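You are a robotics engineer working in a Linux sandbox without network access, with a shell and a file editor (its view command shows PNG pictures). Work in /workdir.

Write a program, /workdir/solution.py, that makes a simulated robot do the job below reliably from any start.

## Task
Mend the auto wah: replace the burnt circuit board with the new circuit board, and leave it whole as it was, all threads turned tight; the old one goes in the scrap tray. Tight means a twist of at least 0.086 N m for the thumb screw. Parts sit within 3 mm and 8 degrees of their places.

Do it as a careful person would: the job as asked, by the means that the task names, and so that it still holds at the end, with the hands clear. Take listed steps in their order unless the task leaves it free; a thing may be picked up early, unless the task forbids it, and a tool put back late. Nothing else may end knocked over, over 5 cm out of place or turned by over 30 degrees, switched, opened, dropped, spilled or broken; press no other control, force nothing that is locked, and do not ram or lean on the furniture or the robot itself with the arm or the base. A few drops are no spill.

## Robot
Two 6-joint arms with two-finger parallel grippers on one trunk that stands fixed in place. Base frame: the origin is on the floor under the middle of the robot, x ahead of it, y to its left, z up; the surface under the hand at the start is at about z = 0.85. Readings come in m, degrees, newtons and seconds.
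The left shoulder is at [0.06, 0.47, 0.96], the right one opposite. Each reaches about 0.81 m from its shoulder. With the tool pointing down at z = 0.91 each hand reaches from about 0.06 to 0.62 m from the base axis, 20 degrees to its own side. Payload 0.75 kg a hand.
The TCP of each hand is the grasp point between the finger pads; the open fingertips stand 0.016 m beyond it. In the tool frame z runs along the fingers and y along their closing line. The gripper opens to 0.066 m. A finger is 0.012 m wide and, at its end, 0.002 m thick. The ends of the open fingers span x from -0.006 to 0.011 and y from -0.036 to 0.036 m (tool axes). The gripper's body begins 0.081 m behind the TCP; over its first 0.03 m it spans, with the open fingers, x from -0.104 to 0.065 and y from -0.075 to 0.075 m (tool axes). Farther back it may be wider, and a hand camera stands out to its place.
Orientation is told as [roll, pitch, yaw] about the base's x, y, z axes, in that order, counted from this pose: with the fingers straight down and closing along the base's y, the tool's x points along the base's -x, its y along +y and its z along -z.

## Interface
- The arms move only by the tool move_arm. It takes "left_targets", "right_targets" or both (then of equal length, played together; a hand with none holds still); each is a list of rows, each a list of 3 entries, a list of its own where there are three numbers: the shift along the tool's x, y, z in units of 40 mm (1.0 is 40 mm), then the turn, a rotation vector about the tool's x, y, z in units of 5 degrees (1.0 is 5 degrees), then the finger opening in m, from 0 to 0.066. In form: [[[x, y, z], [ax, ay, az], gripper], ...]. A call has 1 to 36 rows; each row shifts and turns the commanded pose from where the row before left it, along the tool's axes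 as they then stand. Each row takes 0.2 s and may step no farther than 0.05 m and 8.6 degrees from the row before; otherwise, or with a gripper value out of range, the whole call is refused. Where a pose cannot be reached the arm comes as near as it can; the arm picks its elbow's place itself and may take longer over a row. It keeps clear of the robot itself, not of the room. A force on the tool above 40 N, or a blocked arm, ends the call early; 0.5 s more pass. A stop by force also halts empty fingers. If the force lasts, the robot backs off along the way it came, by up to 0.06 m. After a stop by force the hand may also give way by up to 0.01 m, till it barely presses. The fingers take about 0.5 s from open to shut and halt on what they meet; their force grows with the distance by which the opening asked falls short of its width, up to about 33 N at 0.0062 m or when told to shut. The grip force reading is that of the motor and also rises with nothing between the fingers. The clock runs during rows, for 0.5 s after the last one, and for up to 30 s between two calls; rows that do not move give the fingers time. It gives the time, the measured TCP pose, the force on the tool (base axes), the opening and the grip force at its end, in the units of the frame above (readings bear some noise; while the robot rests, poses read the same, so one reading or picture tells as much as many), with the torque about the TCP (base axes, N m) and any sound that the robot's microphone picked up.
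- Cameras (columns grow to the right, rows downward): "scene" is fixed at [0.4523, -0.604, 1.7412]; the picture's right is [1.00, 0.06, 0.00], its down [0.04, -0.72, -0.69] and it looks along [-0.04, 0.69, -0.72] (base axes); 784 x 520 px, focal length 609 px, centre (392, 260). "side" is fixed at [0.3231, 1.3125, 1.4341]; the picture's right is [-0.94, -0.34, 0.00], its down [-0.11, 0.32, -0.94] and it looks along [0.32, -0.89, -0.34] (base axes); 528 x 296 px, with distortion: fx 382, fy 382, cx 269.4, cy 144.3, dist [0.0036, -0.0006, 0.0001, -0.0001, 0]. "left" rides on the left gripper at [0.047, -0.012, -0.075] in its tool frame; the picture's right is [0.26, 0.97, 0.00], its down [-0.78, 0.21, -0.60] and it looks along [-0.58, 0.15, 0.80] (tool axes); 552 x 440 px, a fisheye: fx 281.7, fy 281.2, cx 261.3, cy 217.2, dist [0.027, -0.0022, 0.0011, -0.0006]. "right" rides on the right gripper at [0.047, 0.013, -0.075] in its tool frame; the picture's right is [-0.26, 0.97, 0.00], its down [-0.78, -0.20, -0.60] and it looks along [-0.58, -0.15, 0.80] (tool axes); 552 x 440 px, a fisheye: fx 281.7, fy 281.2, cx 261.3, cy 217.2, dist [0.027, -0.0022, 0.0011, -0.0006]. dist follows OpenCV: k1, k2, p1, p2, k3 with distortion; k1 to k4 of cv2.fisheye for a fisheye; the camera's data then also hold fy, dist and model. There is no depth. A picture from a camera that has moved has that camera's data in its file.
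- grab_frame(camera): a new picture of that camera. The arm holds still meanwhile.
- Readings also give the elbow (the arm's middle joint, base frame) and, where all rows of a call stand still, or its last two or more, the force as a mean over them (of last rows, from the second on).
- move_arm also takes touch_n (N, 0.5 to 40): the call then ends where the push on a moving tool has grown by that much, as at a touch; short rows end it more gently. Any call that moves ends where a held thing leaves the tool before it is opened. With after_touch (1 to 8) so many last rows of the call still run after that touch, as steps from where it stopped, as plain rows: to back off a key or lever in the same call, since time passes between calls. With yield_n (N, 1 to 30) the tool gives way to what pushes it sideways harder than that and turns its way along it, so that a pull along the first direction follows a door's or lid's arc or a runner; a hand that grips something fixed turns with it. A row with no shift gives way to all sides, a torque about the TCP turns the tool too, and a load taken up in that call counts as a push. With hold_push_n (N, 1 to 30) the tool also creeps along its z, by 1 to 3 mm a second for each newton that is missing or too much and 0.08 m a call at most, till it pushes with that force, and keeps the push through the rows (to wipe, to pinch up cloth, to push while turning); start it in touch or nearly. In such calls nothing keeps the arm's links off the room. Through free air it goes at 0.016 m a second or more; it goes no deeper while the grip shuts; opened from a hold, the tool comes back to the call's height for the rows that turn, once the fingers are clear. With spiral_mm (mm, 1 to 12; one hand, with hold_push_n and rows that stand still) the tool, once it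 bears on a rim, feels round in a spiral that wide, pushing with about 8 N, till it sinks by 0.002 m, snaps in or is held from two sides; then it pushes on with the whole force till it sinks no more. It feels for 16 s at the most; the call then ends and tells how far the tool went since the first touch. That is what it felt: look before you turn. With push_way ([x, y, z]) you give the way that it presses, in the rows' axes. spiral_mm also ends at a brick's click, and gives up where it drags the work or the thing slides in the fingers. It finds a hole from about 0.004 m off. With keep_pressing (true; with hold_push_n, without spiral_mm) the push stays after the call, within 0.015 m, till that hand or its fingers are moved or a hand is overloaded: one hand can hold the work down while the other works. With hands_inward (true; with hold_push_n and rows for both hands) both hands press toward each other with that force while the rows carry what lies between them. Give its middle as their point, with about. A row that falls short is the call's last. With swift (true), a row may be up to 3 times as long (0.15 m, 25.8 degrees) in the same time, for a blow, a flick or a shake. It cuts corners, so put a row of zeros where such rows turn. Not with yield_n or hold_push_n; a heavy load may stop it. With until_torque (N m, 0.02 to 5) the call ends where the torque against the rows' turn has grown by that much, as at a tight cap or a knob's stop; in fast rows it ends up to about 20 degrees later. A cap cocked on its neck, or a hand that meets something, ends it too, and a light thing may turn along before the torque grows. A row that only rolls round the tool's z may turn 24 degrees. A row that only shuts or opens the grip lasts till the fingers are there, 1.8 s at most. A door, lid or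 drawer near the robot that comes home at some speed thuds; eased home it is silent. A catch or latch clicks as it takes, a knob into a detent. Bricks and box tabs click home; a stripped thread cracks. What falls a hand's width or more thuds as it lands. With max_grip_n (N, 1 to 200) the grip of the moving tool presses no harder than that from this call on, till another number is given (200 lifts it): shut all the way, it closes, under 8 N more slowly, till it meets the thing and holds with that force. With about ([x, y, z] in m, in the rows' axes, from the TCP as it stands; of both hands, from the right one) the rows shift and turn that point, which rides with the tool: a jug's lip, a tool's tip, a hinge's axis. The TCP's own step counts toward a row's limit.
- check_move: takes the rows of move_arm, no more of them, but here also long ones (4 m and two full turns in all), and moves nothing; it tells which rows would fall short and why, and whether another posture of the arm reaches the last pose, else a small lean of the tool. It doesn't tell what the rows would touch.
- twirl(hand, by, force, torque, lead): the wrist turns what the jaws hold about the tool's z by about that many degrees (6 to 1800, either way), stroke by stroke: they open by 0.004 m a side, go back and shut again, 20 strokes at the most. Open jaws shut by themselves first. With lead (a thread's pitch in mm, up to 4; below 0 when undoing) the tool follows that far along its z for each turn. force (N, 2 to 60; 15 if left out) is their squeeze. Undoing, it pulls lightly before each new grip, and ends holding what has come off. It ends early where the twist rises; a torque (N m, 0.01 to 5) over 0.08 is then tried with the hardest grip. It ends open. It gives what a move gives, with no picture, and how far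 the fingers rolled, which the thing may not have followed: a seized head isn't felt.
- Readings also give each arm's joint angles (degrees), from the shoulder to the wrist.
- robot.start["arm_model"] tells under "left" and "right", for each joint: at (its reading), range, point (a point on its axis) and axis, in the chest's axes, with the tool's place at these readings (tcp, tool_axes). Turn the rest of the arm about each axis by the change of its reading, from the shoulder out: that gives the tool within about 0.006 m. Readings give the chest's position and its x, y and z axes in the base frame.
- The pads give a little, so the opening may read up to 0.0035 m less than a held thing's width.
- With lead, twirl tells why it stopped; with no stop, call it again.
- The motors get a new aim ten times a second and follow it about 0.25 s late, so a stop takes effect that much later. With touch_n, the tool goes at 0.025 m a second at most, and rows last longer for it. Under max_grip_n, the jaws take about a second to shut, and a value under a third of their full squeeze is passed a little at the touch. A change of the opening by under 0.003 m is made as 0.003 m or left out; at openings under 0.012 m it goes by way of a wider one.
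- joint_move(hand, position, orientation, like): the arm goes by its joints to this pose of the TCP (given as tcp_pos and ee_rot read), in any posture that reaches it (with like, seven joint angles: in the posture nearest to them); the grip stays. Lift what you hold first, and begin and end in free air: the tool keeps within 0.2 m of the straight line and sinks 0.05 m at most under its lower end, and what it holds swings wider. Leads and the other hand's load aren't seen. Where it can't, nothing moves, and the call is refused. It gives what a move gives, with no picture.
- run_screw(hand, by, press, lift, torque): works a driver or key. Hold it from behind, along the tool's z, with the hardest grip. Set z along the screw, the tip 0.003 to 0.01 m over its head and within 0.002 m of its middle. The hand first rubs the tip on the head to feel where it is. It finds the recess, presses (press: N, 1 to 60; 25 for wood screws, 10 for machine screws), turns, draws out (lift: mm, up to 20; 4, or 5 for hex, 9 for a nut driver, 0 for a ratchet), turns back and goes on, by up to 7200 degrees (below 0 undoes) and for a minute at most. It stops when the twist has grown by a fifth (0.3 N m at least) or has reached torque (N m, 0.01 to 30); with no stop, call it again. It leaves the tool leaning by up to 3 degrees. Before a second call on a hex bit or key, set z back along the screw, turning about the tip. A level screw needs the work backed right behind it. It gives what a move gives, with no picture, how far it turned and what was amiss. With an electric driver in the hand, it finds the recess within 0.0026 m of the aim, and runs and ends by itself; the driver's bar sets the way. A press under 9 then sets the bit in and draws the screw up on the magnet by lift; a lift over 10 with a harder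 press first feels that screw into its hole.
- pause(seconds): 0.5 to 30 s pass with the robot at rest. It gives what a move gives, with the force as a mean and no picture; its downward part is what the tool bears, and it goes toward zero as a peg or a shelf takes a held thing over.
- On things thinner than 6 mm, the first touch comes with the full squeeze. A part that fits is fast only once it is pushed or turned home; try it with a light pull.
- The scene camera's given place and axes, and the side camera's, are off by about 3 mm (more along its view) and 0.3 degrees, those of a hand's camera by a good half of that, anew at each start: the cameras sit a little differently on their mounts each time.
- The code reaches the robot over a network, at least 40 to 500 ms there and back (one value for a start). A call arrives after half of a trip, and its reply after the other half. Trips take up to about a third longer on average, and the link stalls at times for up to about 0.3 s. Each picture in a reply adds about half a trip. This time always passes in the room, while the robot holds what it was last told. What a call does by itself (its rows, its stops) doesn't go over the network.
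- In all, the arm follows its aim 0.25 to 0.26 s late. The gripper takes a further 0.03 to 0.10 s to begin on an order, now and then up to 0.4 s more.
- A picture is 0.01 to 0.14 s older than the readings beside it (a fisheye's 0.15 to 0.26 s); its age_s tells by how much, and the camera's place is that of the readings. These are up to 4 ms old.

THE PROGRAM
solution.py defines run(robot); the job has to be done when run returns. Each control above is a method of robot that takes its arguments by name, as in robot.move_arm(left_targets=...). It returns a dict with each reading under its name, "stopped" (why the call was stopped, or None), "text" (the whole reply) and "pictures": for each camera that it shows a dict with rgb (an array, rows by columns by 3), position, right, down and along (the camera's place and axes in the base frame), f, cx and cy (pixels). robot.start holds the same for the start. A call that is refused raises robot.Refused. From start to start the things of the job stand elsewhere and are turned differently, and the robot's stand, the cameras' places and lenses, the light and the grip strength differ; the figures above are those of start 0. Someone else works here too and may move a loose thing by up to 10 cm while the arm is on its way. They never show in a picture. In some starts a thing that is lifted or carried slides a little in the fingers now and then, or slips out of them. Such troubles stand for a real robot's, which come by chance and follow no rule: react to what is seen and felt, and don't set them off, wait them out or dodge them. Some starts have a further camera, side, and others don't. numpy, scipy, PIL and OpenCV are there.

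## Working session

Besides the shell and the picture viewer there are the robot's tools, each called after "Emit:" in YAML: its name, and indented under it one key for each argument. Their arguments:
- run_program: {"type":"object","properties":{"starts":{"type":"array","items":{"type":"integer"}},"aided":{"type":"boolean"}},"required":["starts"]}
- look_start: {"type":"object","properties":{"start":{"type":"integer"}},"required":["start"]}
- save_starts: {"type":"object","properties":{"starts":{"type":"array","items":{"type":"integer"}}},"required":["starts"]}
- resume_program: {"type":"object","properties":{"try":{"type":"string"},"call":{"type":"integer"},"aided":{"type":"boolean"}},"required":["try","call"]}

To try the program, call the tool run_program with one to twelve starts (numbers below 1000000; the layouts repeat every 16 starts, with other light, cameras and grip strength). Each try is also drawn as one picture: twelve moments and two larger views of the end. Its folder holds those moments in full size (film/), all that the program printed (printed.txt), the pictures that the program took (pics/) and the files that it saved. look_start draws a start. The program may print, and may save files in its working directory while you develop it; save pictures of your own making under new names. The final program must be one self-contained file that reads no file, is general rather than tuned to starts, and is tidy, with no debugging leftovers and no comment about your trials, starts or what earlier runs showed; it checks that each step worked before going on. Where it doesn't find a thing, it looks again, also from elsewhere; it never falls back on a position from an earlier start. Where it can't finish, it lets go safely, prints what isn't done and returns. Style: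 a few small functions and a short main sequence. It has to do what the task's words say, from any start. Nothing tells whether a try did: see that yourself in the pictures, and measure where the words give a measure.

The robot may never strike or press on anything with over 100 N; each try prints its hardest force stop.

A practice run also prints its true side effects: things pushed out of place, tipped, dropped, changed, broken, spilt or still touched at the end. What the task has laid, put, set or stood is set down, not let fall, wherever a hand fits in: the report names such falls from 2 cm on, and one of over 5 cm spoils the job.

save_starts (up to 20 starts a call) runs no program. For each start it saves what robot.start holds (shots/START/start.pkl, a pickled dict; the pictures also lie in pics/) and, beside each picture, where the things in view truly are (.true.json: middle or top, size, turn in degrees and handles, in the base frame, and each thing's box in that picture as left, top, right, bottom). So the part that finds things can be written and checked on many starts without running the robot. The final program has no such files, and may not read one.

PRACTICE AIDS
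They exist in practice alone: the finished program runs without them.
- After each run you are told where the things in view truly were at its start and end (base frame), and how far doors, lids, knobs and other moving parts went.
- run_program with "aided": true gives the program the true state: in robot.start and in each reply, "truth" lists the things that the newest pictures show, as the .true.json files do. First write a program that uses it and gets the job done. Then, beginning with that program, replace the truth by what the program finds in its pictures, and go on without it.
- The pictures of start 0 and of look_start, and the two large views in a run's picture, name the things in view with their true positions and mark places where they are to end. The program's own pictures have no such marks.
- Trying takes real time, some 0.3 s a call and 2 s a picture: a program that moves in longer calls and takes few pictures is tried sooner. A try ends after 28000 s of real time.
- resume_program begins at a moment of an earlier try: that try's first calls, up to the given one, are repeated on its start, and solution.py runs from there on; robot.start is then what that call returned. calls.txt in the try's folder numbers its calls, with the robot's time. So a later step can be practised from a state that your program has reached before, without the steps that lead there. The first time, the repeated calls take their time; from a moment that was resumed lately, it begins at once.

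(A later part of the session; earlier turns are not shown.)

```bash
cd /workdir; cat src/a_core.py src/b_track.py
```

```text
"""Replace the burnt circuit board of the auto wah."""
import cv2
import numpy as np
from scipy.spatial.transform import Rotation

MM = 0.001
DEG = np.pi / 180
TIP = 0.016                                  # fingertips beyond the TCP
WIDE = 0.066                                 # fingers fully open
POINT_DOWN = np.diag([-1.0, 1.0, -1.0])


class Trouble(Exception):
    """A step could not be done."""


# ---------------------------------------------------------------- poses (4 x 4 matrices)

def pose(place=(0, 0, 0), turn=np.eye(3)):
    matrix = np.eye(4)
    matrix[:3, :3], matrix[:3, 3] = turn, place
    return matrix


def spin(vector):
    return cv2.Rodrigues(np.asarray(vector, float))[0]


def flat(x, y, z, yaw=0.0):
    return pose((x, y, z), spin((0, 0, yaw)))


def yaw_of(frame):
    return np.arctan2(frame[1, 0], frame[0, 0])


def wrap(angle):
    return (angle + np.pi) % (2 * np.pi) - np.pi


def unit(vectors):
    return vectors / (np.linalg.norm(vectors, axis=-1, keepdims=True) + 1e-12)


def carry(frame, points):
    return np.asarray(points) @ frame[:3, :3].T + frame[:3, 3]


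def nudged(frame, step):
    """The frame shifted by step[:3] and turned about its own origin by step[3:], in outer axes."""
    return pose(frame[:3, 3] + step[:3], spin(step[3:]) @ frame[:3, :3])


def step_to(goal, frame):
    """The step that nudges frame onto goal."""
    turn = Rotation.from_matrix(goal[:3, :3] @ frame[:3, :3].T).as_rotvec()
    return np.r_[goal[:3, 3] - frame[:3, 3], turn]


def line(start, end, pace):
    """Poses on the straight way from start to end, a row apart."""
    step = step_to(end, start)
    count = int(max(norm(step[:3]) / pace, norm(step[3:]) / (8 * DEG))) + 1
    return [nudged(start, step * (k + 1) / count) for k in range(count)]


def raised(frame, height):
    return pose(frame[:3, 3] + (0, 0, height), frame[:3, :3])


inv = np.linalg.inv
norm = np.linalg.norm


# ---------------------------------------------------------------- cameras

class Picture:
    """One picture with its lens model."""

    def __init__(self, data):
        self.rgb = cv2.GaussianBlur(data["rgb"].astype(np.float32), (0, 0), 0.7)
        self.focal = np.array([data["f"], data.get("fy", data["f"])])
        self.centre = np.array([data["cx"], data["cy"]])
        self.fisheye = data["dist"] if data.get("model") == "fisheye" else None
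        u, _, v = np.linalg.svd(np.array([data["right"], data["down"], data["along"]]).T)
        self.frame = pose(data["position"], u @ v)
        self.hidden = np.zeros(self.rgb.shape[:2], bool)

    def pixels(self, points):
        """Pixels of points given in the camera's axes."""
        if self.fisheye is None:
            return self.centre + self.focal * points[..., :2] / np.maximum(points[..., 2:], 1e-3)
        radius = np.hypot(points[..., 0], points[..., 1]) + 1e-12
        angle = np.arctan2(radius, points[..., 2])
        bent = angle * np.polyval([*self.fisheye[::-1], 1], np.minimum(angle, 1.4) ** 2)
        return self.centre + self.focal * points[..., :2] * (bent / radius)[..., None]

    def shows(self, uv):
        height, width = self.hidden.shape
        inside = ((uv > 3) & (uv < (width - 4, height - 4))).all(-1)
        if self.fisheye is not None:
            inside &= norm(uv - self.centre, axis=-1) < 1.04 * self.focal[0]
        at = np.clip(np.rint(uv), 0, (width - 1, height - 1)).astype(int)
        return inside & ~self.hidden[at[..., 1], at[..., 0]]

    def sample(self, uv):
        """Colours at a 2-D array of pixels."""
        uv = uv.astype(np.float32)
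        return cv2.remap(self.rgb, uv[..., 0], uv[..., 1], cv2.INTER_LINEAR, borderMode=cv2.BORDER_REPLICATE)


# How much a colour looks like each kind of surface.
LIKENESS = {
    "dark": lambda c: -c.max(-1),
    "hole": lambda c: -c.mean(-1),
    "finger": lambda c: -np.minimum(c.max(-1), 150),
    "green": lambda c: 1.5 * (c[..., 1] - c[..., 0]),
    "yellow": lambda c: c[..., 0] - c[..., 2],
    "grey": lambda c: c[..., 2] - c[..., 0],
    "blue": lambda c: 2 * (c[..., 2] - c[..., 1]),
    "red": lambda c: c[..., 0] - c[..., 1],
}


def contrast(kind, inner, outer):
    """How clear an edge is. The kind "any" takes every change of colour, unless the inner side is the yellower."""
    if kind == "any":
        return norm(inner - outer, axis=-1) - np.maximum(contrast("yellow", inner, outer), 0)
    return LIKENESS[kind](inner) - LIKENESS[kind](outer)


def find_edges(picture, kind, uv, normals, reach):
    """Offsets along the outward normals of the best edges, and their contrast."""
    along = np.arange(-reach - 1.5, reach + 1.6, 0.5)
    colours = picture.sample(uv[:, None] + along[:, None] * normals[:, None])
    along = along[2:-2]
    rise = contrast(kind, colours[:, :-4], colours[:, 4:])
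    best = 1 + np.argmax((rise * np.exp(-0.35 * (along / reach) ** 2))[:, 1:-1], axis=1)
    before, peak, after = (rise[np.arange(len(uv)), best + k] for k in (-1, 0, 1))
    between = 0.5 * (before - after) / np.minimum(before - 2 * peak + after, -1e-6)
    return along[best] + 0.5 * np.clip(between, -1, 1), peak


def robust_fit(misses, x, scale, rounds=4):
    """Gauss-Newton on pixel misses with a Cauchy loss; x is in units of its own prior spread."""
    for _ in range(rounds):
        miss = misses(x)
        slope = np.array([(misses(x + 1e-3 * e) - miss) / 1e-3 for e in np.eye(len(x))]).T
        weight = 1 / (1 + (miss / scale) ** 2) / max(scale, 1.0) ** 2
        x = x - np.linalg.solve(slope.T @ (slope * weight[:, None]) + np.eye(len(x)), slope.T @ (weight * miss) + x)
    return x


# ---------------------------------------------------------------- shapes

def box(x0, x1, y0, y1, z0, z1):
    return np.array([(x, y, z) for x in (x0, x1) for y in (y0, y1) for z in {z0, z1}]) * MM


def drum(x, y, z0, z1, radius, sides=28):
    angles = np.arange(sides) * 2 * np.pi / sides
    return np.array([(x + radius * np.cos(a), y + radius * np.sin(a), z) for a in angles for z in {z0, z1}]) * MM


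def outline(body, eye, spacing=3 * MM, trim=2 * MM):
    """Points on the outline of a convex body seen from eye, and the outline's direction there."""
    rays = body - eye
    axis = unit(rays.mean(0))
    across = unit(np.cross(axis, (0.3, 0.9, 0.1)))
    seen = np.c_[rays @ across, rays @ np.cross(axis, across)] / np.maximum(rays @ axis, 1e-3)[:, None]
    ring = body[cv2.convexHull((seen * 1000).astype(np.float32), returnPoints=False).ravel()]
    points, ways = [], []
    for a, b in zip(ring, np.roll(ring, -1, 0)):
        length = norm(b - a)
        count = int((length - 2 * trim) / spacing) + 1
        parts = np.linspace(trim / length, 1 - trim / length, count) if count > 1 else [0.5]
        points += [a + (b - a) * part for part in parts]
        ways += [(b - a) / length] * len(parts)
    return np.array(points), np.array(ways)


def behind(points, eye, solid):
    """Which points the bounding box of a solid hides from eye."""
    rays = points - eye + 1e-12
    ends = np.array([(solid.min(0) + 0.3 * MM - eye) / rays, (solid.max(0) - 0.3 * MM - eye) / rays])
    enter, leave = ends.min(0).max(1), ends.max(0).min(1)
    return (enter < leave) & (enter < 0.995) & (leave > 0)


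def finger_rim(gap, side):
    """The corners of a finger's outline, in the tool frame."""
    corners = np.array([(15.8, 17.1, -20), (8.4, 1.7, 16), (8.4, 0.1, 16), (-1.2, 0.1, 16), (-17.8, 4.8, -30)]) * MM
    return (corners + (0, gap / 2, 0)) * (1, side, 1)


def finger_mask(picture, mount, gap):
    mask = np.zeros(picture.hidden.shape, np.uint8)
    roots = np.array([(22, 30, -50), (22, 6, -50), (-28, 7, -58), (-28, 30, -58)]) * MM
    for side in (-1, 1):
        blade, hub = ((part + (0, gap / 2, 0)) * (1, side, 1) for part in (roots, box(0, 25.5, 3, 32, -70, -36)))
        for body in (np.vstack([finger_rim(gap, side), blade]), hub):
            points = np.linspace(body[:, None], body[None], 7).reshape(-1, 3)
            uv = picture.pixels(carry(inv(mount), points))
            cv2.fillConvexPoly(mask, cv2.convexHull(np.rint(uv).astype(np.int32)), 1)
    return cv2.dilate(mask, np.ones((9, 9), np.uint8)) > 0


def image_normals(picture, to_camera, points, ways):
    uv = picture.pixels(carry(to_camera, points))
    along = unit(picture.pixels(carry(to_camera, points + 0.1 * MM * ways)) - uv)
    return uv, np.c_[along[:, 1], -along[:, 0]]


def best_shift(picture, groups, span):
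    """The shift in pixels that lays outline points, given as (kind, uv, normals), on the clearest edges."""
    steps = np.arange(-span, span + 1, 2.0)
    shifts = np.stack(np.meshgrid(steps, steps), -1).reshape(-1, 2)
    score = -2e-4 * norm(shifts, axis=1) ** 2
    for kind, uv, normals in groups:
        at = uv + shifts[:, None]
        rise = contrast(kind, picture.sample(at - 2.5 * normals), picture.sample(at + 2.5 * normals))
        score += (np.clip(rise / 60, -0.5, 1) * picture.shows(at)).sum(1) * (0.3 if kind == "any" else 1)
    return shifts[np.argmax(score)]


def calibrate_mount(picture, mount, gap):
    """The camera's true place on the hand, from the outline of the open fingers; and how well it fits."""
    points, ways = [], []
    for side in (-1, 1):
        rim = finger_rim(gap, side)
        for k, first, last, count in ((0, 0.25, 0.95, 12), (2, 0.15, 0.85, 8), (3, 0.04, 0.8, 14)):
            points += list(rim[k] + np.linspace(first, last, count)[:, None] * (rim[k + 1] - rim[k]))
            ways += [-side * unit(rim[k + 1] - rim[k])] * count
    points, ways = np.array(points), np.array(ways)
    spread = np.array([3 * MM] * 3 + [0.2 * DEG] * 3)
    x = np.zeros(6)
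    uv, normals = image_normals(picture, inv(mount), points, ways)
    near_tip = points[:, 2] > 4 * MM
    shift = best_shift(picture, [("finger", uv[near_tip], normals[near_tip])], 24)
    for reach in (8, 5, 3, 2):
        uv, normals = image_normals(picture, inv(nudged(mount, x * spread)), points, ways)
        offsets, strength = find_edges(picture, "finger", uv + shift, normals, reach)
        found, shift = uv + shift + offsets[:, None] * normals, 0

        def misses(x):
            at = picture.pixels(carry(inv(nudged(mount, x * spread)), points))
            return ((at - found) * normals).sum(1) * (strength > 15)
        x = robust_fit(misses, x, max(0.6, reach / 4))
    return nudged(mount, x * spread), np.mean((abs(misses(x)) < 1) & (strength > 15))


# ---------------------------------------------------------------- finding and tracking things by their outlines

def spread(xy, z, tilt, yaw):
    """How unsure a pose is, from mm and degrees."""
    return np.array([xy * MM, xy * MM, z * MM, tilt * DEG, tilt * DEG, yaw * DEG])


FIXED = spread(0, 0, 0, 0)
SEEN = 0.6                                  # share of its outline by which a thing is recognised


class Thing:
    """A rigid thing: convex parts as (kind of surface, corners), the solids that hide others, and its pose."""

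    def __init__(self, name, parts, solids, size, base=0.0, grip=None):
        self.name, self.parts, self.solids, self.grip = name, parts, solids, grip
        self.size = np.array(size) * MM     # of the room that it takes up
        self.base = base                    # height of its frame over what it lies on
        self.on, self.frame = None, None    # the thing or hand that carries it, if any, and its pose there
        self.passed = None                  # that pose as it was when the thing came there
        self.match, self.enough = 0.0, SEEN  # share of its outline that the last picture confirmed, and the least needed
        self.home = None                    # a seat where it is kept meanwhile, if not on the mat
        self.twin = None                    # another thing that looks much like it
        self.turns_show = True              # its outline tells how it is turned
        self.reversible = True              # it looks the same when turned half round

    def world(self, trial={}):
        """Its pose in the base frame; trial may hold other poses for it and for its carriers."""
        frame = trial.get(self, self.frame)
        return frame if self.on is None else self.on.world(trial) @ frame

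    @property
    def seen(self):
        return self.match > self.enough

    def root(self):
        return self.on.root() if isinstance(self.on, Thing) else self

    def pass_to(self, carrier):
        self.on, self.frame = carrier, self.world() if carrier is None else inv(carrier.world()) @ self.world()
        self.passed = self.frame


def likely_poses(picture, camera, thing, near, span, count=4, grain=2 * MM, rim=50):
    """Level poses at near's height and within span of it where a top view shows the thing's outline best."""
    steps = np.arange(-int(span / grain) - rim, int(span / grain) + rim + 1) * grain
    grid = np.stack(np.meshgrid(steps, steps, [0.0], indexing="ij"), -1)[:, :, 0] + near[:3, 3]
    inner = len(steps) - 2 * rim
    yaws = np.arange(48) * np.pi / 24
    scores = np.zeros((len(yaws), inner, inner), np.float32)
    for kind, body in thing.parts:
        if np.ptp(body[:, :2], axis=0).min() < 12 * MM:
            continue
        uv = picture.pixels(carry(inv(camera), grid + (0, 0, body[:, 2].max())))
        view, seen = picture.sample(uv), picture.shows(uv).astype(np.uint8)
        seen = cv2.erode(seen, np.ones((5, 5), np.uint8))
        rises = []
        for angle in yaws[::2]:
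            dx, dy = 1.5 * np.cos(angle), 1.5 * np.sin(angle)
            sides = [cv2.warpAffine(view, np.array([[1, 0, k * dy], [0, 1, k * dx]]), seen.shape) for k in (1, -1)]
            rises.append((np.clip(contrast(kind, *sides) / 40, -0.5, 1) * seen * (0.4 if kind == "any" else 1)))
        points, ways = outline(body, np.array([0, 0, 9.0]), spacing=6 * MM)
        outward = np.arctan2(ways[:, 1], ways[:, 0]) + np.pi / 2
        for score, yaw in zip(scores, yaws):
            cells = np.rint(carry(flat(0, 0, 0, yaw), points)[:, :2] / grain).astype(int) + rim
            for (i, j), way in zip(cells, np.rint((outward + yaw) / yaws[2]).astype(int)):
                score += rises[way % len(rises)][i:i + inner, j:j + inner]
    for _ in range(count):
        k, i, j = np.unravel_index(np.argmax(scores), scores.shape)
        yield flat(*grid[i + rim, j + rim], yaws[k])
        scores[np.arange(k - 4, k + 5) % len(yaws), max(i - 8, 0):i + 9, max(j - 8, 0):j + 9] = 0


def visible_outline(picture, camera, thing, frames):
    """Per part: kind, outline points in the thing's axes, their pixels and outward normals."""
    to_camera = inv(camera) @ frames[thing]
    eye = inv(to_camera)[:3, 3]
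    for kind, body in thing.parts:
        if carry(to_camera, body)[:, 2].min() < 0.01:
            continue
        points, ways = outline(body, eye)
        uv, normals = image_normals(picture, to_camera, points, ways)
        seen = picture.shows(uv)
        for other, frame in frames.items():
            into = inv(frame) @ frames[thing]
            for solid in other.solids:
                if solid is not body:
                    seen &= ~behind(carry(into, points), carry(into, eye), solid)
        if seen.any():
            yield kind, points[seen], uv[seen], normals[seen]


def track(picture, holder, mount, spreads, others=(), search=0):
    """Fit the poses of the camera's holder and of things to a picture; spreads tell how unsure each is.

    Each thing is first sought, with what it carries, within search pixels. Sets their match, returns the poses."""
    things = [thing for thing in spreads if thing is not holder]
    scale = np.concatenate([*spreads.values(), [0.4]])
    for k, thing in enumerate(spreads):
        scale[6 * k + 3:6 * k + 6] *= thing is holder or thing.turns_show
    free = scale > 0

    def state(x):
        steps = np.zeros(len(scale))
        steps[free] = x * scale[free]
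        trial = {t: t.frame @ nudged(np.eye(4), steps[6 * k:6 * k + 6]) for k, t in enumerate(spreads)}
        return trial, holder.world(trial) @ mount, steps[-1]

    def misses(x):
        trial, camera, bloom = state(x)
        to_camera = {thing: inv(camera) @ thing.world(trial) for thing in things}
        return np.concatenate([
            (((picture.pixels(carry(to_camera[thing], points)) - found) * normals).sum(1) - bloom * (kind == "dark")) * ok
            for thing, points, found, normals, kind, ok in edges] + [[0.0]])

    x = np.zeros(free.sum())
    for reach in (7, 5, 3, 2, 2):
        trial, camera, _ = state(x)
        frames = {thing: thing.world(trial) for thing in (*things, *others)}
        groups = [(thing, *group) for thing in things for group in visible_outline(picture, camera, thing, frames)]
        shifts = {root: best_shift(picture, [(k, uv, n) for t, k, _, uv, n in groups if t.root() is root], search)
                  for root in {thing.root() for thing in things}}
        search, edges = 0, []
        for thing, kind, points, uv, normals in groups:
            uv = uv + shifts[thing.root()]
            offsets, strength = find_edges(picture, kind, uv, normals, min(reach, 4 if kind == "any" else 7))
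            clear = strength > (12 if kind == "any" else 16)
            edges.append((thing, points, uv + offsets[:, None] * normals, normals, kind, clear))
        x = robust_fit(misses, x, max(0.6, reach / 4), rounds=3)
    close = np.split(abs(misses(x)) < 1, np.cumsum([len(edge[1]) for edge in edges]))
    for thing in things:
        own = [(c, *edge[4:]) for c, edge in zip(close, edges) if edge[0] is thing]
        sought = sum(clear.sum() + (~clear).sum() * (0.5 if kind == "any" else 1) for _, kind, clear in own)
        thing.match = sum((c & clear).sum() for c, _, clear in own) / max(sought, 10)
    debug_fit(picture, edges, close)  # DEV
    return state(x)[0]


def search_for(picture, camera, thing, near, span, others, heights=(0,)):
    """Look for a thing round near, lying flat or askew at some heights; sets its pose if it is recognised."""
    holder = Thing("camera", [], [], ())
    holder.frame = pose(camera[:3, 3])
    before, thing.on, fits = (thing.on, thing.frame), None, [(0, near)]
    for height in heights:
        spreads = {holder: spread(0, 4, 1, 0), thing: spread(4, 8, 12, 5) if height else spread(4, 0, 0, 5)}
        for thing.frame in likely_poses(picture, camera, thing, raised(near, height), span):
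            frame = track(picture, holder, pose(turn=camera[:3, :3]), spreads, others)[thing]
            if thing.twin not in others or norm(step_to(frame, thing.twin.world())[:3]) > 30 * MM:
                fits.append((thing.match, frame))
    debug_print("   search", thing.name, [(round(float(m), 2), f[:3, 3].round(3).tolist(), round(yaw_of(f) / DEG)) for m, f in fits[1:]])  # DEV
    good = 0.85 * max(match for match, _ in fits)
    thing.match, frame = next(fit for fit in fits if fit[0] >= good)
    if thing.reversible and frame[:2, 0] @ near[:2, 0] < 0:
        frame = frame @ flat(0, 0, 0, np.pi)
    thing.on, thing.frame = (None, frame) if thing.match > SEEN else before
    return thing.match > SEEN
```

```bash
cd /workdir; cat src/c_things.py src/d_hand.py
```

```text
# ---------------------------------------------------------------- the things, in mm and in their own axes
# Seen from above, each has its long side along y; the case's and plate's origin is the middle of the rim.

TABLE = 0.85
RIM = TABLE + 58 * MM
MAT = np.array([(-120, -305), (160, 330)]) * MM             # corners of the work mat, from the cradle
BOARD_SEAT = flat(0, 0, -24 * MM)                           # in the case
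BATTERY_SEAT = flat(0, -16 * MM, 1.6 * MM)                  # on a board
SCREW_SEATS = [flat(0, y * MM, 3 * MM) for y in (51, -51)]  # on the plate
THREAD = 4 * MM                                             # a screw that is undone rests this much higher
RACK_PLACE = flat(-75 * MM, 0, -41.5 * MM)                  # from the case
RACK_SEATS = [flat(0, y * MM, -1 * MM) for y in (22, -22)]
TRAY_FLOOR = 4 * MM


class Grip:
    """The ways to hold a thing: poses of the tool in its axes, each with a cost."""

    def __init__(self, width, opening, tips, yaws):
        self.width, self.opening = width * MM, opening * MM
        tools, costs = [], []
        for tip, tip_cost in tips.items():
            for yaw, yaw_cost in yaws.items():
                for lean in np.array([0, 4, -4, 8, -8, 12, -12, 16, -17, 20, 25]) * DEG:
                    place = flat(*np.array(tip) * MM + (0, 0, 4 * MM * abs(np.sin(lean))), yaw * DEG)
                    tools.append(place @ pose(turn=spin((0, -lean, 0)) @ POINT_DOWN) @ pose((-2 * MM, 0, -TIP)))
                    costs.append(tip_cost + yaw_cost + (lean / (13 * DEG)) ** 2)
        self.tools, self.costs = np.array(tools), np.array(costs)


def make_case():
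    walls = [box(*sorted((44 * k, 47 * k)), -59.5, 59.5, -50, 0) for k in (1, -1)]
    walls += [box(-47, 47, *sorted((56.6 * k, 59.5 * k)), -50, 0) for k in (1, -1)]
    parts = [("hole", box(-44, 44, -56.6, 56.6, 0, 0))] + [("grey", drum(0, y, 0, 0, 5, sides=16)) for y in (51, -51)]
    return Thing("case", parts, walls, (180, 170))


def make_plate():
    handle, sheet = box(-31.7, 31.7, -17.8, 17.8, 3, 11), box(-48, 48, -60.5, 60.5, -1, 3)
    grip = Grip(35.3, 50, {(0, 0, 5): 0, (-8, 0, 5): 0.1}, {0: 0, 180: 0.5})
    parts = [("dark", handle), ("any", box(-47, 47, -59.5, 59.5, 3, 3))]
    parts += [("hole", drum(0, y, 3, 3, 2.65, sides=12)) for y in (51, -51)]
    return Thing("back plate", parts, [handle, sheet], (94, 119), 3 * MM, grip)


def make_screw():
    head = drum(0, 0, 1.3, 9.2, 7.8)
    screw = Thing("thumb screw", [("dark", head)], [head], (16, 16), 0, Grip(14.5, 26, {(0, 0, 3.5): 0}, {0: 0}))
    screw.enough, screw.turns_show = 0.4, False
    return screw


def make_rack():
    return Thing("screw rack", [("hole", drum(0, y, 0, 0, 2.4, sides=14)) for y in (22, -22)], [], ())


def make_lid():
    """The closed pedal as it looks from afar."""
    lid = make_plate()
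    lid.name = "pedal"
    lid.parts[2:] = [("dark", carry(seat, make_screw().solids[0])) for seat in SCREW_SEATS]
    return lid


def make_board(name, knob_kind):
    sheet, knob = box(-33, 33, -45, 45, 0, 1.6), drum(0, 25.2, 1.6, 18, 9.15)
    bars = [box(*sorted((a * x, a * 27.3)), *sorted((b * y - 16, b * 16.3 - 16)), 1.6, 8.1)
            for a in (1, -1) for b in (1, -1) for x, y in ((17, 13.9), (24.9, 5.9))]
    parts = [("green", box(-33, 33, -45, 45, 1.6, 1.6)), (knob_kind, drum(0, 25.2, 18, 18, 9.15))]
    grip = Grip(18.4, 32, {(0, 25.2, 5.5): 0}, {90: 0, 75: 0.1, 105: 0.1, 60: 0.5, 120: 0.5})
    board = Thing(name, parts + [("dark", bar) for bar in bars], [sheet, knob, *bars], (66, 90), 0, grip)
    board.reversible = False
    return board


def make_battery():
    top, body = box(-24.4, 20.1, -12.9, 12.9, 17, 17), box(-24, 20, -12.9, 12.9, 0, 17)
    grip = Grip(25.4, 35, {(0, 0, 5): 0}, {0: 0, 180: 0.5})
    return Thing("battery", [("blue", top)], [body], (56, 56), 0, grip)


def make_tray():
    return Thing("scrap tray", [("red", box(-57.5, 57.5, -75, 75, 0, 28))], [], (115, 150))


# ---------------------------------------------------------------- the hands

PLAY = np.array([0.20, 0.68, 0.40, 0.21, 0.19, 0.20]) * DEG     # how far each joint trails its aim
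COARSE = np.array([0.3, 0, 0.4, 0, 0, 0]) * DEG                 # smaller turns of these are left to the wrist
FOCUS = pose((0, 0, 20 * MM))                                   # the point of the tool that is steered
WRIST = 0.2                                                     # behind the TCP
REACH = 0.598                                                   # from shoulder to wrist
ROLL = 165 * DEG                                                # of the last joint, either way
TRAVEL = RIM + 66 * MM                                          # TCP height at which a held thing clears all others
TOUCH = 4.5 * MM                                                # a hand that trails by this much more is held up


def upright(place, yaw):
    return flat(*place, yaw) @ pose(turn=POINT_DOWN)


def heading(tool):
    _, _, z, w = Rotation.from_matrix(tool[:3, :3] @ POINT_DOWN).as_quat()
    return 2 * np.arctan2(z, w)


def azimuth(vectors):
    return np.arctan2(vectors[..., 1], vectors[..., 0])


class Hand:
    """One arm. It takes true poses; error is what its readings are off by, sag what they trail the aim by."""

    def __init__(self, robot, side):
        self.robot, self.side = robot, side
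        self.model = robot.start["arm_model"][side]
        self.shoulder = np.add(self.model["point"][1], robot.start["chest position"])
        self.error, self.bias = np.zeros(6), np.zeros(6)
        self.anchor = self.error            # the error as last seen at the pedal
        self.note(robot.start)
        self.aim, self.opening = upright(nudged(self.read, self.sag(self.read))[:3, 3].round(4), 0), WIDE
        self.mount_fit = -1
        self.calibrate(Picture(robot.start["pictures"][side]))
        self.rest = upright(self.shoulder * (1, 0.9, 1) + (0.24, 0, 0.11), 0)

    def note(self, reply):
        self.reply = reply
        turn = Rotation.from_euler("xyz", reply[self.side + "_ee_rot"], degrees=True).as_matrix()
        self.read = pose(reply[self.side + "_tcp_pos"], turn @ POINT_DOWN)
        self.gap = reply[self.side + "_finger_gap"]
        self.joints = np.array(reply[self.side + "_joint angles"]) * DEG

    def calibrate(self, picture):
        mount, fit = calibrate_mount(picture, inv(self.read) @ picture.frame, self.gap)
        debug_print("   mount", self.side, mount[:3, 3], fit)  # DEV
        if fit > self.mount_fit:
            self.mount, self.mount_fit = mount, fit

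    @property
    def tool(self):
        return nudged(self.read, self.error)

    frame = tool

    def world(self, trial={}):
        return trial.get(self, self.tool)

    def jacobian(self, offset=np.zeros(3)):
        frame, axes, points = np.eye(4), [], []
        for axis, point, at, angle in zip(self.model["axis"], self.model["point"], self.model["at"], self.joints):
            if any(axis):
                axes.append(frame[:3, :3] @ axis)
                points.append(carry(frame, point))
                frame = frame @ pose(point, spin(np.multiply(axis, angle - at * DEG))) @ pose(np.negative(point))
        return np.c_[np.cross(axes, carry(frame, self.model["tcp"]) + offset - np.array(points)), axes].T

    def arm(self, tools):
        """From the shoulder to the wrist, for poses of the tool."""
        return tools[..., :3, 3] - self.error[:3] - WRIST * tools[..., :3, 2] @ spin(self.error[3:]) - self.shoulder

    def sag(self, tool):
        """The arm's weight bends it the more the farther it reaches; bias is the part that was learnt."""
        x, y, _ = tool[:3, 3] - self.shoulder
        return self.bias + (0, 0, 20 * MM * (x * x + y * y), 2.2 * DEG * y, -2.2 * DEG * x, 0)

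    def rolled(self, tool):
        """The angle of the last joint for a pose of the tool."""
        return wrap(heading(tool) - self.error[5] - azimuth(self.arm(tool)))

    def strain(self, tools):
        """How awkward it is to work at these level poses and just over them; infinite where it can't be done."""
        arm = self.arm(tools)
        stretch = norm(arm + (0, 0, 35 * MM), axis=-1)
        roll = wrap(azimuth(tools[..., :3, 1]) - np.pi / 2 - self.error[5] - azimuth(arm))
        possible = (stretch < REACH) & (stretch > 0.34) & (abs(roll) < ROLL)
        return np.where(possible, 2 * np.maximum(1 - (REACH - stretch) / (30 * MM), 0) ** 2, np.inf)

    def reachable(self, goal):
        """The goal, leant outward as far as the arm's length needs."""
        for _ in range(4):
            arm = self.arm(goal)
            lean = np.cross(goal[:3, 2], unit(arm)) * max(norm(arm) - REACH, 0) / WRIST
            goal = nudged(goal @ FOCUS, np.r_[0, 0, 0, lean]) @ inv(FOCUS)
        return goal

    def miss(self, goal):
        return step_to(goal @ FOCUS, self.tool @ FOCUS)

    def is_at(self, goal, margin):
        miss = self.miss(self.reachable(goal))
        return max(norm(miss[:2]), abs(miss[2]) / 3, norm(miss[3:]) * 0.08) < margin

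    def send(self, aims, **options):
        """Move through these aims, which the robot keeps on a grid of 0.1 mm; a number sets the fingers."""
        for first in range(0, len(aims), 36):
            rows, last, opening = [], self.aim, self.opening
            for aim in aims[first:first + 36]:
                if np.isscalar(aim):
                    aim, opening = last, aim
                aim, axes = pose(aim[:3, 3].round(4), aim[:3, :3]), last[:3, :3]
                step, last = step_to(aim, last), aim
                rows.append([list(step[:3] @ axes / 0.04), list(step[3:] @ axes / (5 * DEG)), opening])
            self.note(self.robot.move_arm(**{self.side + "_targets": rows}, **options))
            self.aim, self.opening = last, opening
            debug_reply(self, "send")  # DEV
            if self.reply["stopped"]:
                self.aim = pose(self.read[:3, 3].round(4), self.read[:3, :3])
                if "until_torque" not in options or "torque" not in self.reply["stopped"]:
                    raise Trouble(f"the {self.side} hand was stopped: {self.reply['stopped']}")
                return

    def shift(self, goal, pace=15 * MM):
        """Move straight to a pose, leading each joint by its play, and learn the bias from the outcome."""
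        goal, before, slope = self.reachable(goal), self.read, self.jacobian()
        weighed = self.jacobian(self.tool[:3, 2] * FOCUS[2, 3]) / spread(0.2, 0.6, 1, 0.2)[:, None]
        wanted = self.miss(goal) / spread(0.2, 0.6, 1, 0.2)
        used = abs(np.linalg.solve(weighed, wanted)) >= COARSE
        turns = np.linalg.lstsq(weighed * used, wanted, rcond=None)[0]
        lead = PLAY * np.sign(turns) * (abs(turns) > 0.06 * DEG)
        step = step_to(goal, self.tool) if used.all() or max(abs(turns)) > 5 * DEG else slope @ turns
        self.send(line(self.aim, nudged(before, step + slope @ lead + self.sag(goal)), pace))
        limit = spread(4, 6, 1.2, 1.2)
        short = (step - step_to(self.read, before)).clip(-limit, limit)
        self.bias = (self.bias + short * (0.25 + 0.5 * abs(short) / limit)).clip(-1.5 * limit, 1.5 * limit)
        debug_miss(self, goal, before, turns, slope, False)  # DEV

    def settle(self, goal, margin=2 * MM):
        for _ in range(3):
            if not self.is_at(goal, margin):
                self.shift(goal)

    def glide(self, goal, slack=18 * MM):
        """Sink to a pose by small shifts, since joints that keep turning one way have no play.

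        Tells whether the hand got there without falling behind its aim by more than slack."""
        limit = self.read[2, 3] - self.aim[2, 3] + slack
        trace = []  # DEV
        while (miss := self.miss(goal))[2] < -0.8 * MM and self.read[2, 3] - self.aim[2, 3] < limit:
            trace.append((miss, self.read[2, 3] - self.aim[2, 3] - limit + slack))  # DEV
            aside = miss[:2] / max(norm(miss[:2]) / MM, 1) * (norm(miss[:2]) > 0.3 * MM)
            turn = np.clip(miss[5], -0.4 * DEG, 0.4 * DEG) * (abs(miss[5]) > 0.3 * DEG)
            self.send([nudged(self.aim, np.r_[aside, max(miss[2], -slack / 2, -3 * MM), 0, 0, turn])])
            limit += max(aside @ unit(self.arm(goal)[:2]), 0) / 2   # reaching out lifts a shoulder that sticks
        debug_glide(self, trace + [(miss, self.read[2, 3] - self.aim[2, 3] - limit + slack)], slack)  # DEV
        return miss[2] >= -0.8 * MM

    def touch_down(self):
        self.glide(raised(self.tool, -20 * MM), 1.2 * TOUCH)

    def rise(self):
        """Straight up out of the work, then on to the travel height."""
        for height in (25 * MM, 1):
            room = TRAVEL - self.tool[2, 3]
            if room > 4 * MM:
                self.shift(raised(self.tool, min(height, room)), 8 * MM)

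    def fly(self, goal):
        """Go to a pose over the goal at travel height or above, by a way that the wrist's roll allows."""
        self.rise()
        goal = self.reachable(raised(goal, max(TRAVEL - goal[2, 3], 0)))
        ends = []
        for tool in (nudged(self.aim, self.error - self.sag(self.aim)), goal):
            yaw = azimuth(self.arm(tool)) + self.rolled(tool) + self.error[5]
            tilt = Rotation.from_matrix(spin((0, 0, -yaw)) @ tool[:3, :3] @ POINT_DOWN).as_rotvec()
            ends.append(np.r_[carry(tool, (0, 0, -WRIST))[:2], tool[2, 3], yaw, tilt])
        way = ends[1] - ends[0]
        count = int(max(norm(way[:3]) / (25 * MM), (abs(way[3]) + norm(way[4:])) / (7 * DEG))) + 2
        aims = [self.aim]
        for x, y, z, yaw, *tilt in np.linspace(*ends, count + 1)[1:]:
            turn = spin((0, 0, yaw)) @ spin(tilt) @ POINT_DOWN
            tool = self.reachable(pose((x + WRIST * turn[0, 2], y + WRIST * turn[1, 2], z), turn))
            aims += line(aims[-1], nudged(tool, self.sag(tool) - self.error), 45 * MM)
        self.send(aims[1:])

    def park(self):
        if not self.is_at(self.rest, 20 * MM):
            self.fly(self.rest)

    def grip(self, thing):
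        self.send([0, 0])
        debug_reply(self, "gripped")  # DEV
        if abs(self.gap - thing.grip.width) > 2 * MM:
            raise Trouble(f"the grip on the {thing.name} failed")

    def release(self, opening):
        """Take the load off the joints and open the fingers."""
        self.send(line(self.aim, nudged(self.read, self.sag(self.read)), 10 * MM) + [opening, opening])

    def rolls(self, aim, angle, pace=23 * DEG):
        """Aims that turn the last joint to an angle."""
        turn = self.rolled(self.tool) - angle
        count = int(abs(turn) / pace) + 1
        return [aim @ flat(0, 0, 0, turn * (k + 1) / count) for k in range(count)]

    def wind(self, angle):
        """Hop up, turn the last joint to an angle there, and begin to sink again."""
        hop = line(self.aim, raised(self.aim, 18 * MM), 10 * MM)
        turns = self.rolls(hop[-1], angle)
        self.send(hop + turns + [raised(turns[-1], -8 * MM)])

    def wait(self):
        self.note(self.robot.pause(seconds=0.5))

    def picture(self):
        self.wait()
        picture = Picture(self.robot.grab_frame(camera=self.side)["pictures"][self.side])
        if self.mount_fit < 0.85 and self.gap > WIDE - MM:
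            self.calibrate(picture)
        picture.hidden = finger_mask(picture, self.mount, self.gap)
        return picture
```

```bash
cd /workdir; cat src/e_bench.py
```

```text
# ---------------------------------------------------------------- what is where

LYING = spread(15, 0, 0, 10)
SEATED = spread(0.7, 0, 0, 0.7)
HELD = spread(1, 1, 1.5, 2)
UNSURE = spread(3, 3, 4, 4)
THREADED = spread(0, 2, 0, 0)
FIRST_GUESSES = [(0, 0, z * MM, x * DEG, y * DEG, 0) for z in (0, 4, -4) for x in (0, 4, -4) for y in (0, 4, -4)]
PERCHES = np.array([0, 12, 35, 58]) * MM    # heights over the table at which a fallen thing may rest


class Seat:
    """The poses that a thing may take on another, and the heights over them at which it can get caught."""

    def __init__(self, on, frames, gates, leeway=2.0):
        self.on, self.frames, self.gates, self.leeway = on, np.array(frames), np.array(gates) * MM, leeway * MM

    def fits(self, thing):
        steps = np.array([step_to(thing.world(), frame) for frame in self.on.world() @ self.frames])
        return (abs(steps) < self.leeway * np.array([1, 1, 0.8, 26, 26, 30])).all(1).any()

    def holds(self, thing):
        return thing.on is self.on and self.fits(thing)


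class Bench:
    """The hands and the things, as far as they are known."""

    def __init__(self, robot):
        self.robot = robot
        self.hands = [Hand(robot, "left"), Hand(robot, "right")]
        self.case, self.plate, self.tray, self.battery = make_case(), make_plate(), make_tray(), make_battery()
        self.old, self.new = make_board("burnt board", "any"), make_board("new board", "yellow")
        self.old.twin, self.new.twin = self.new, self.old
        self.screws = [make_screw(), make_screw()]
        self.rack = make_rack()
        self.things = [self.case, self.plate, self.tray, self.battery, self.old, self.new, *self.screws, self.rack]
        self.rack.on, self.rack.frame = self.case, RACK_PLACE
        self.plate.on, self.plate.frame = self.case, np.eye(4)
        for screw, seat, hole in zip(self.screws, SCREW_SEATS, RACK_SEATS):
            screw.on, screw.frame, screw.home = self.plate, seat, Seat(self.rack, [hole], [13], leeway=4)

    def known(self):
        return [thing for thing in self.things if thing.frame is not None and thing.root().frame is not None]

    def load(self, hand):
        return next((thing for thing in self.things if thing.on is hand), None)

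    def context(self, thing):
        """What to look at in order to place a thing, and how unsure each is."""
        if thing is self.case and self.plate.on is not None:
            return {self.plate: FIXED} if self.plate.on is thing else {}
        if thing is self.rack:
            return {thing: spread(1.5, 0, 0, 1), **self.context(self.case)}
        if thing in self.screws and thing.on is self.plate:
            return {thing: THREADED, self.plate: FIXED}
        if thing.on is None or thing is self.plate:
            return {thing: FIXED}
        return {thing: SEATED, **self.context(thing.on)}

    def check_load(self, hand, picture):
        """Fit the pose of what the hand holds; it may have slid or swung in the fingers."""
        thing, fits = self.load(hand), []
        held, as_before = thing.frame, np.clip(0.95 * thing.match, thing.enough, 0.8)
        swings = (0, 10, -10, 20, -20, 30, -30) if thing.turns_show else (0,)
        for swing, doubt, search in ((0, HELD, 0), *((swing, UNSURE, 24) for swing in swings)):
            thing.frame = FOCUS @ pose(turn=spin((0, swing * DEG, 0))) @ inv(FOCUS) @ thing.passed
            frame = track(picture, hand, hand.mount, {hand: FIXED, thing: doubt}, self.known(), search)[thing]
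            fits.append((thing.match, frame))
            if thing.match > as_before:
                break
        good = 0.95 * max(match for match, _ in fits)
        thing.match, frame = next(fit for fit in fits if fit[0] >= good)
        thing.frame = frame if thing.seen else held
        if (abs(step_to(thing.frame, thing.passed)) > 2 * HELD).any():
            thing.passed = thing.frame
        debug_print("   load", _show(thing), [round(float(m), 2) for m, _ in fits])  # DEV

    def look(self, hand, spreads, search=0):
        """Correct the poses of the hand, its load and the things by a picture; tells whether the first was seen."""
        picture = hand.picture()
        debug_shot(hand, picture, spreads, search)  # DEV
        if self.load(hand):
            self.check_load(hand, picture)
        if not spreads:
            return True

        def fit(error, doubt):
            hand.error = error
            poses = track(picture, hand, hand.mount, {hand: doubt, **spreads}, self.known(), search)
            return next(iter(spreads)).match, step_to(poses[hand], hand.read), poses

        if not hand.anchor.any():           # a hand's first look: its readings may be off by much
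            _, hand.error, _ = max((fit(guess, UNSURE) for guess in FIRST_GUESSES), key=lambda found: found[0])
        _, error, poses = fit(hand.error, spread(3, 2, 0.5, 2) if search else spread(1.5, 1.5, 0.25, 0.5))
        for thing in [thing for thing in spreads if thing.seen]:
            hand.error = error
            if thing.root() is self.case or not hand.anchor.any():
                hand.anchor = hand.error
            while thing:
                thing.frame, thing = poses.get(thing, thing.frame), thing.on
        debug_look(hand, spreads)  # DEV
        return next(iter(spreads)).seen

    def use(self, hand):
        for other in self.hands:
            if other is not hand:
                other.park()

    def views(self, near, hand):
        """Pictures of a place with their cameras' poses: the scene camera's first, unless a hand is there already."""
        offsets = [(0, 0), (-0.06, 0.08), (-0.06, -0.08), (0.04, 0.16), (0.04, -0.16)]
        for offset in offsets + [None] if hand else [None] + offsets:
            if offset is None:
                picture = Picture(self.robot.grab_frame(camera="scene")["pictures"]["scene"])
                yield picture, picture.frame
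            else:
                view = upright((*near[:2, 3] + offset - (0.04, 0), TABLE + 0.2), 0)
                eye = min(self.hands, key=lambda h: norm(h.arm(view)) - 0.1 * (h is hand))
                self.use(eye)
                eye.opening = WIDE
                eye.fly(view)
                picture = eye.picture()
                debug_shot(eye, picture, {}, 0)  # DEV
                yield picture, eye.tool @ eye.mount

    def find(self, thing, near, span, hand=None):
        """Search for a thing round a place, from one view after another."""
        others = [other for other in self.known() if other is not thing and other.root() is not thing]
        face = make_lid() if thing is self.case is self.plate.on else thing
        near = flat(*near[:2, 3], RIM if thing is self.case else TABLE + thing.base, yaw_of(near))
        for picture, camera in self.views(near, hand):
            heights = PERCHES if hand and thing.grip and picture.fisheye is not None else (0,)
            if search_for(picture, camera, face, near, span, others, heights):
                thing.on, thing.frame = None, face.frame
                return
        raise Trouble(f"the {face.name} was not found")

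    def free_spots(self, thing):
        """Poses on the mat where the thing has room, and a cost for each."""
        centre = self.case.world()[:3, 3]
        xs, ys = (centre[k] + np.arange(*MAT[:, k], 15 * MM) for k in (0, 1))
        spots = np.array([flat(0, 0, TABLE + thing.base, yaw * DEG) for yaw in range(0, 360, 30)])
        spots = np.repeat(spots[None], len(xs) * len(ys), 0)
        spots[..., :2, 3] = np.stack(np.meshgrid(xs, ys), -1).reshape(-1, 1, 2)
        spots = spots.reshape(-1, 4, 4)
        grid = np.stack(np.meshgrid(*np.linspace(-thing.size / 2, thing.size / 2, 4).T, [0], [1]), -1).reshape(-1, 4)
        points = (spots @ grid.T).transpose(0, 2, 1)[..., :3]
        inside = np.minimum(points[..., :2] - centre[:2] - MAT[0], centre[:2] + MAT[1] - points[..., :2])
        room = inside.min((1, 2)) + 0.01
        for other in self.known():
            if other.on is None and other is not thing:
                outside = abs(carry(inv(other.frame), points)[..., :2]) - other.size / 2
                room = np.minimum(room, outside.max(2).min(1))
        costs = 2 * norm(spots[:, :2, 3] - centre[:2], axis=1) + 20 * np.maximum(0.03 - room, 0)
        costs += 0.1 * abs(wrap(azimuth(spots[:, :3, 0]) - yaw_of(thing.world())))
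        return spots[room > 0.01], costs[room > 0.01]

    def place_for(self, hand, thing):
        """The best seat, if any, and pose at which to set aside what the hand holds."""
        if thing.home:
            return thing.home, thing.home.frames[0]
        spots, costs = self.free_spots(thing)
        return None, spots[np.argmin(costs + np.minimum(hand.strain(spots @ inv(thing.frame)), 9))]

    def plan(self, thing, seat):
        """The hand, its grip, and the goal: on the seat, or on the mat if there is none or no hand gets there."""
        def strains(frames):
            return np.array([hand.strain(frames[:, None] @ thing.grip.tools) for hand in self.hands])

        spots, costs = self.free_spots(thing)
        goals, ends = [(None, spot) for spot in spots], strains(spots)
        if seat:
            finals = strains(seat.on.world() @ seat.frames)
            onward = (ends + thing.grip.costs + finals.min(1, keepdims=True)).min((0, 2))
            costs = costs + np.minimum(onward, 9) + (np.inf if thing.home else 2)
            if thing.home or norm(step_to(thing.world(), seat.on.world())[:2]) > 0.09:
                goals += [(seat, frame) for frame in seat.frames]
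                ends, costs = np.hstack([ends, finals]), np.r_[costs, np.zeros(len(seat.frames))]
        total = strains(thing.world()[None]) + thing.grip.costs + ends + costs[:, None]
        hand, goal, grip = np.unravel_index(np.argmin(total), total.shape)
        if np.isinf(total.min()):
            raise Trouble(f"no hand can move the {thing.name}")
        debug_plan(self, thing, hand, grip, goals[goal], total.min())  # DEV
        return self.hands[hand], thing.grip.tools[grip], *goals[goal]
```

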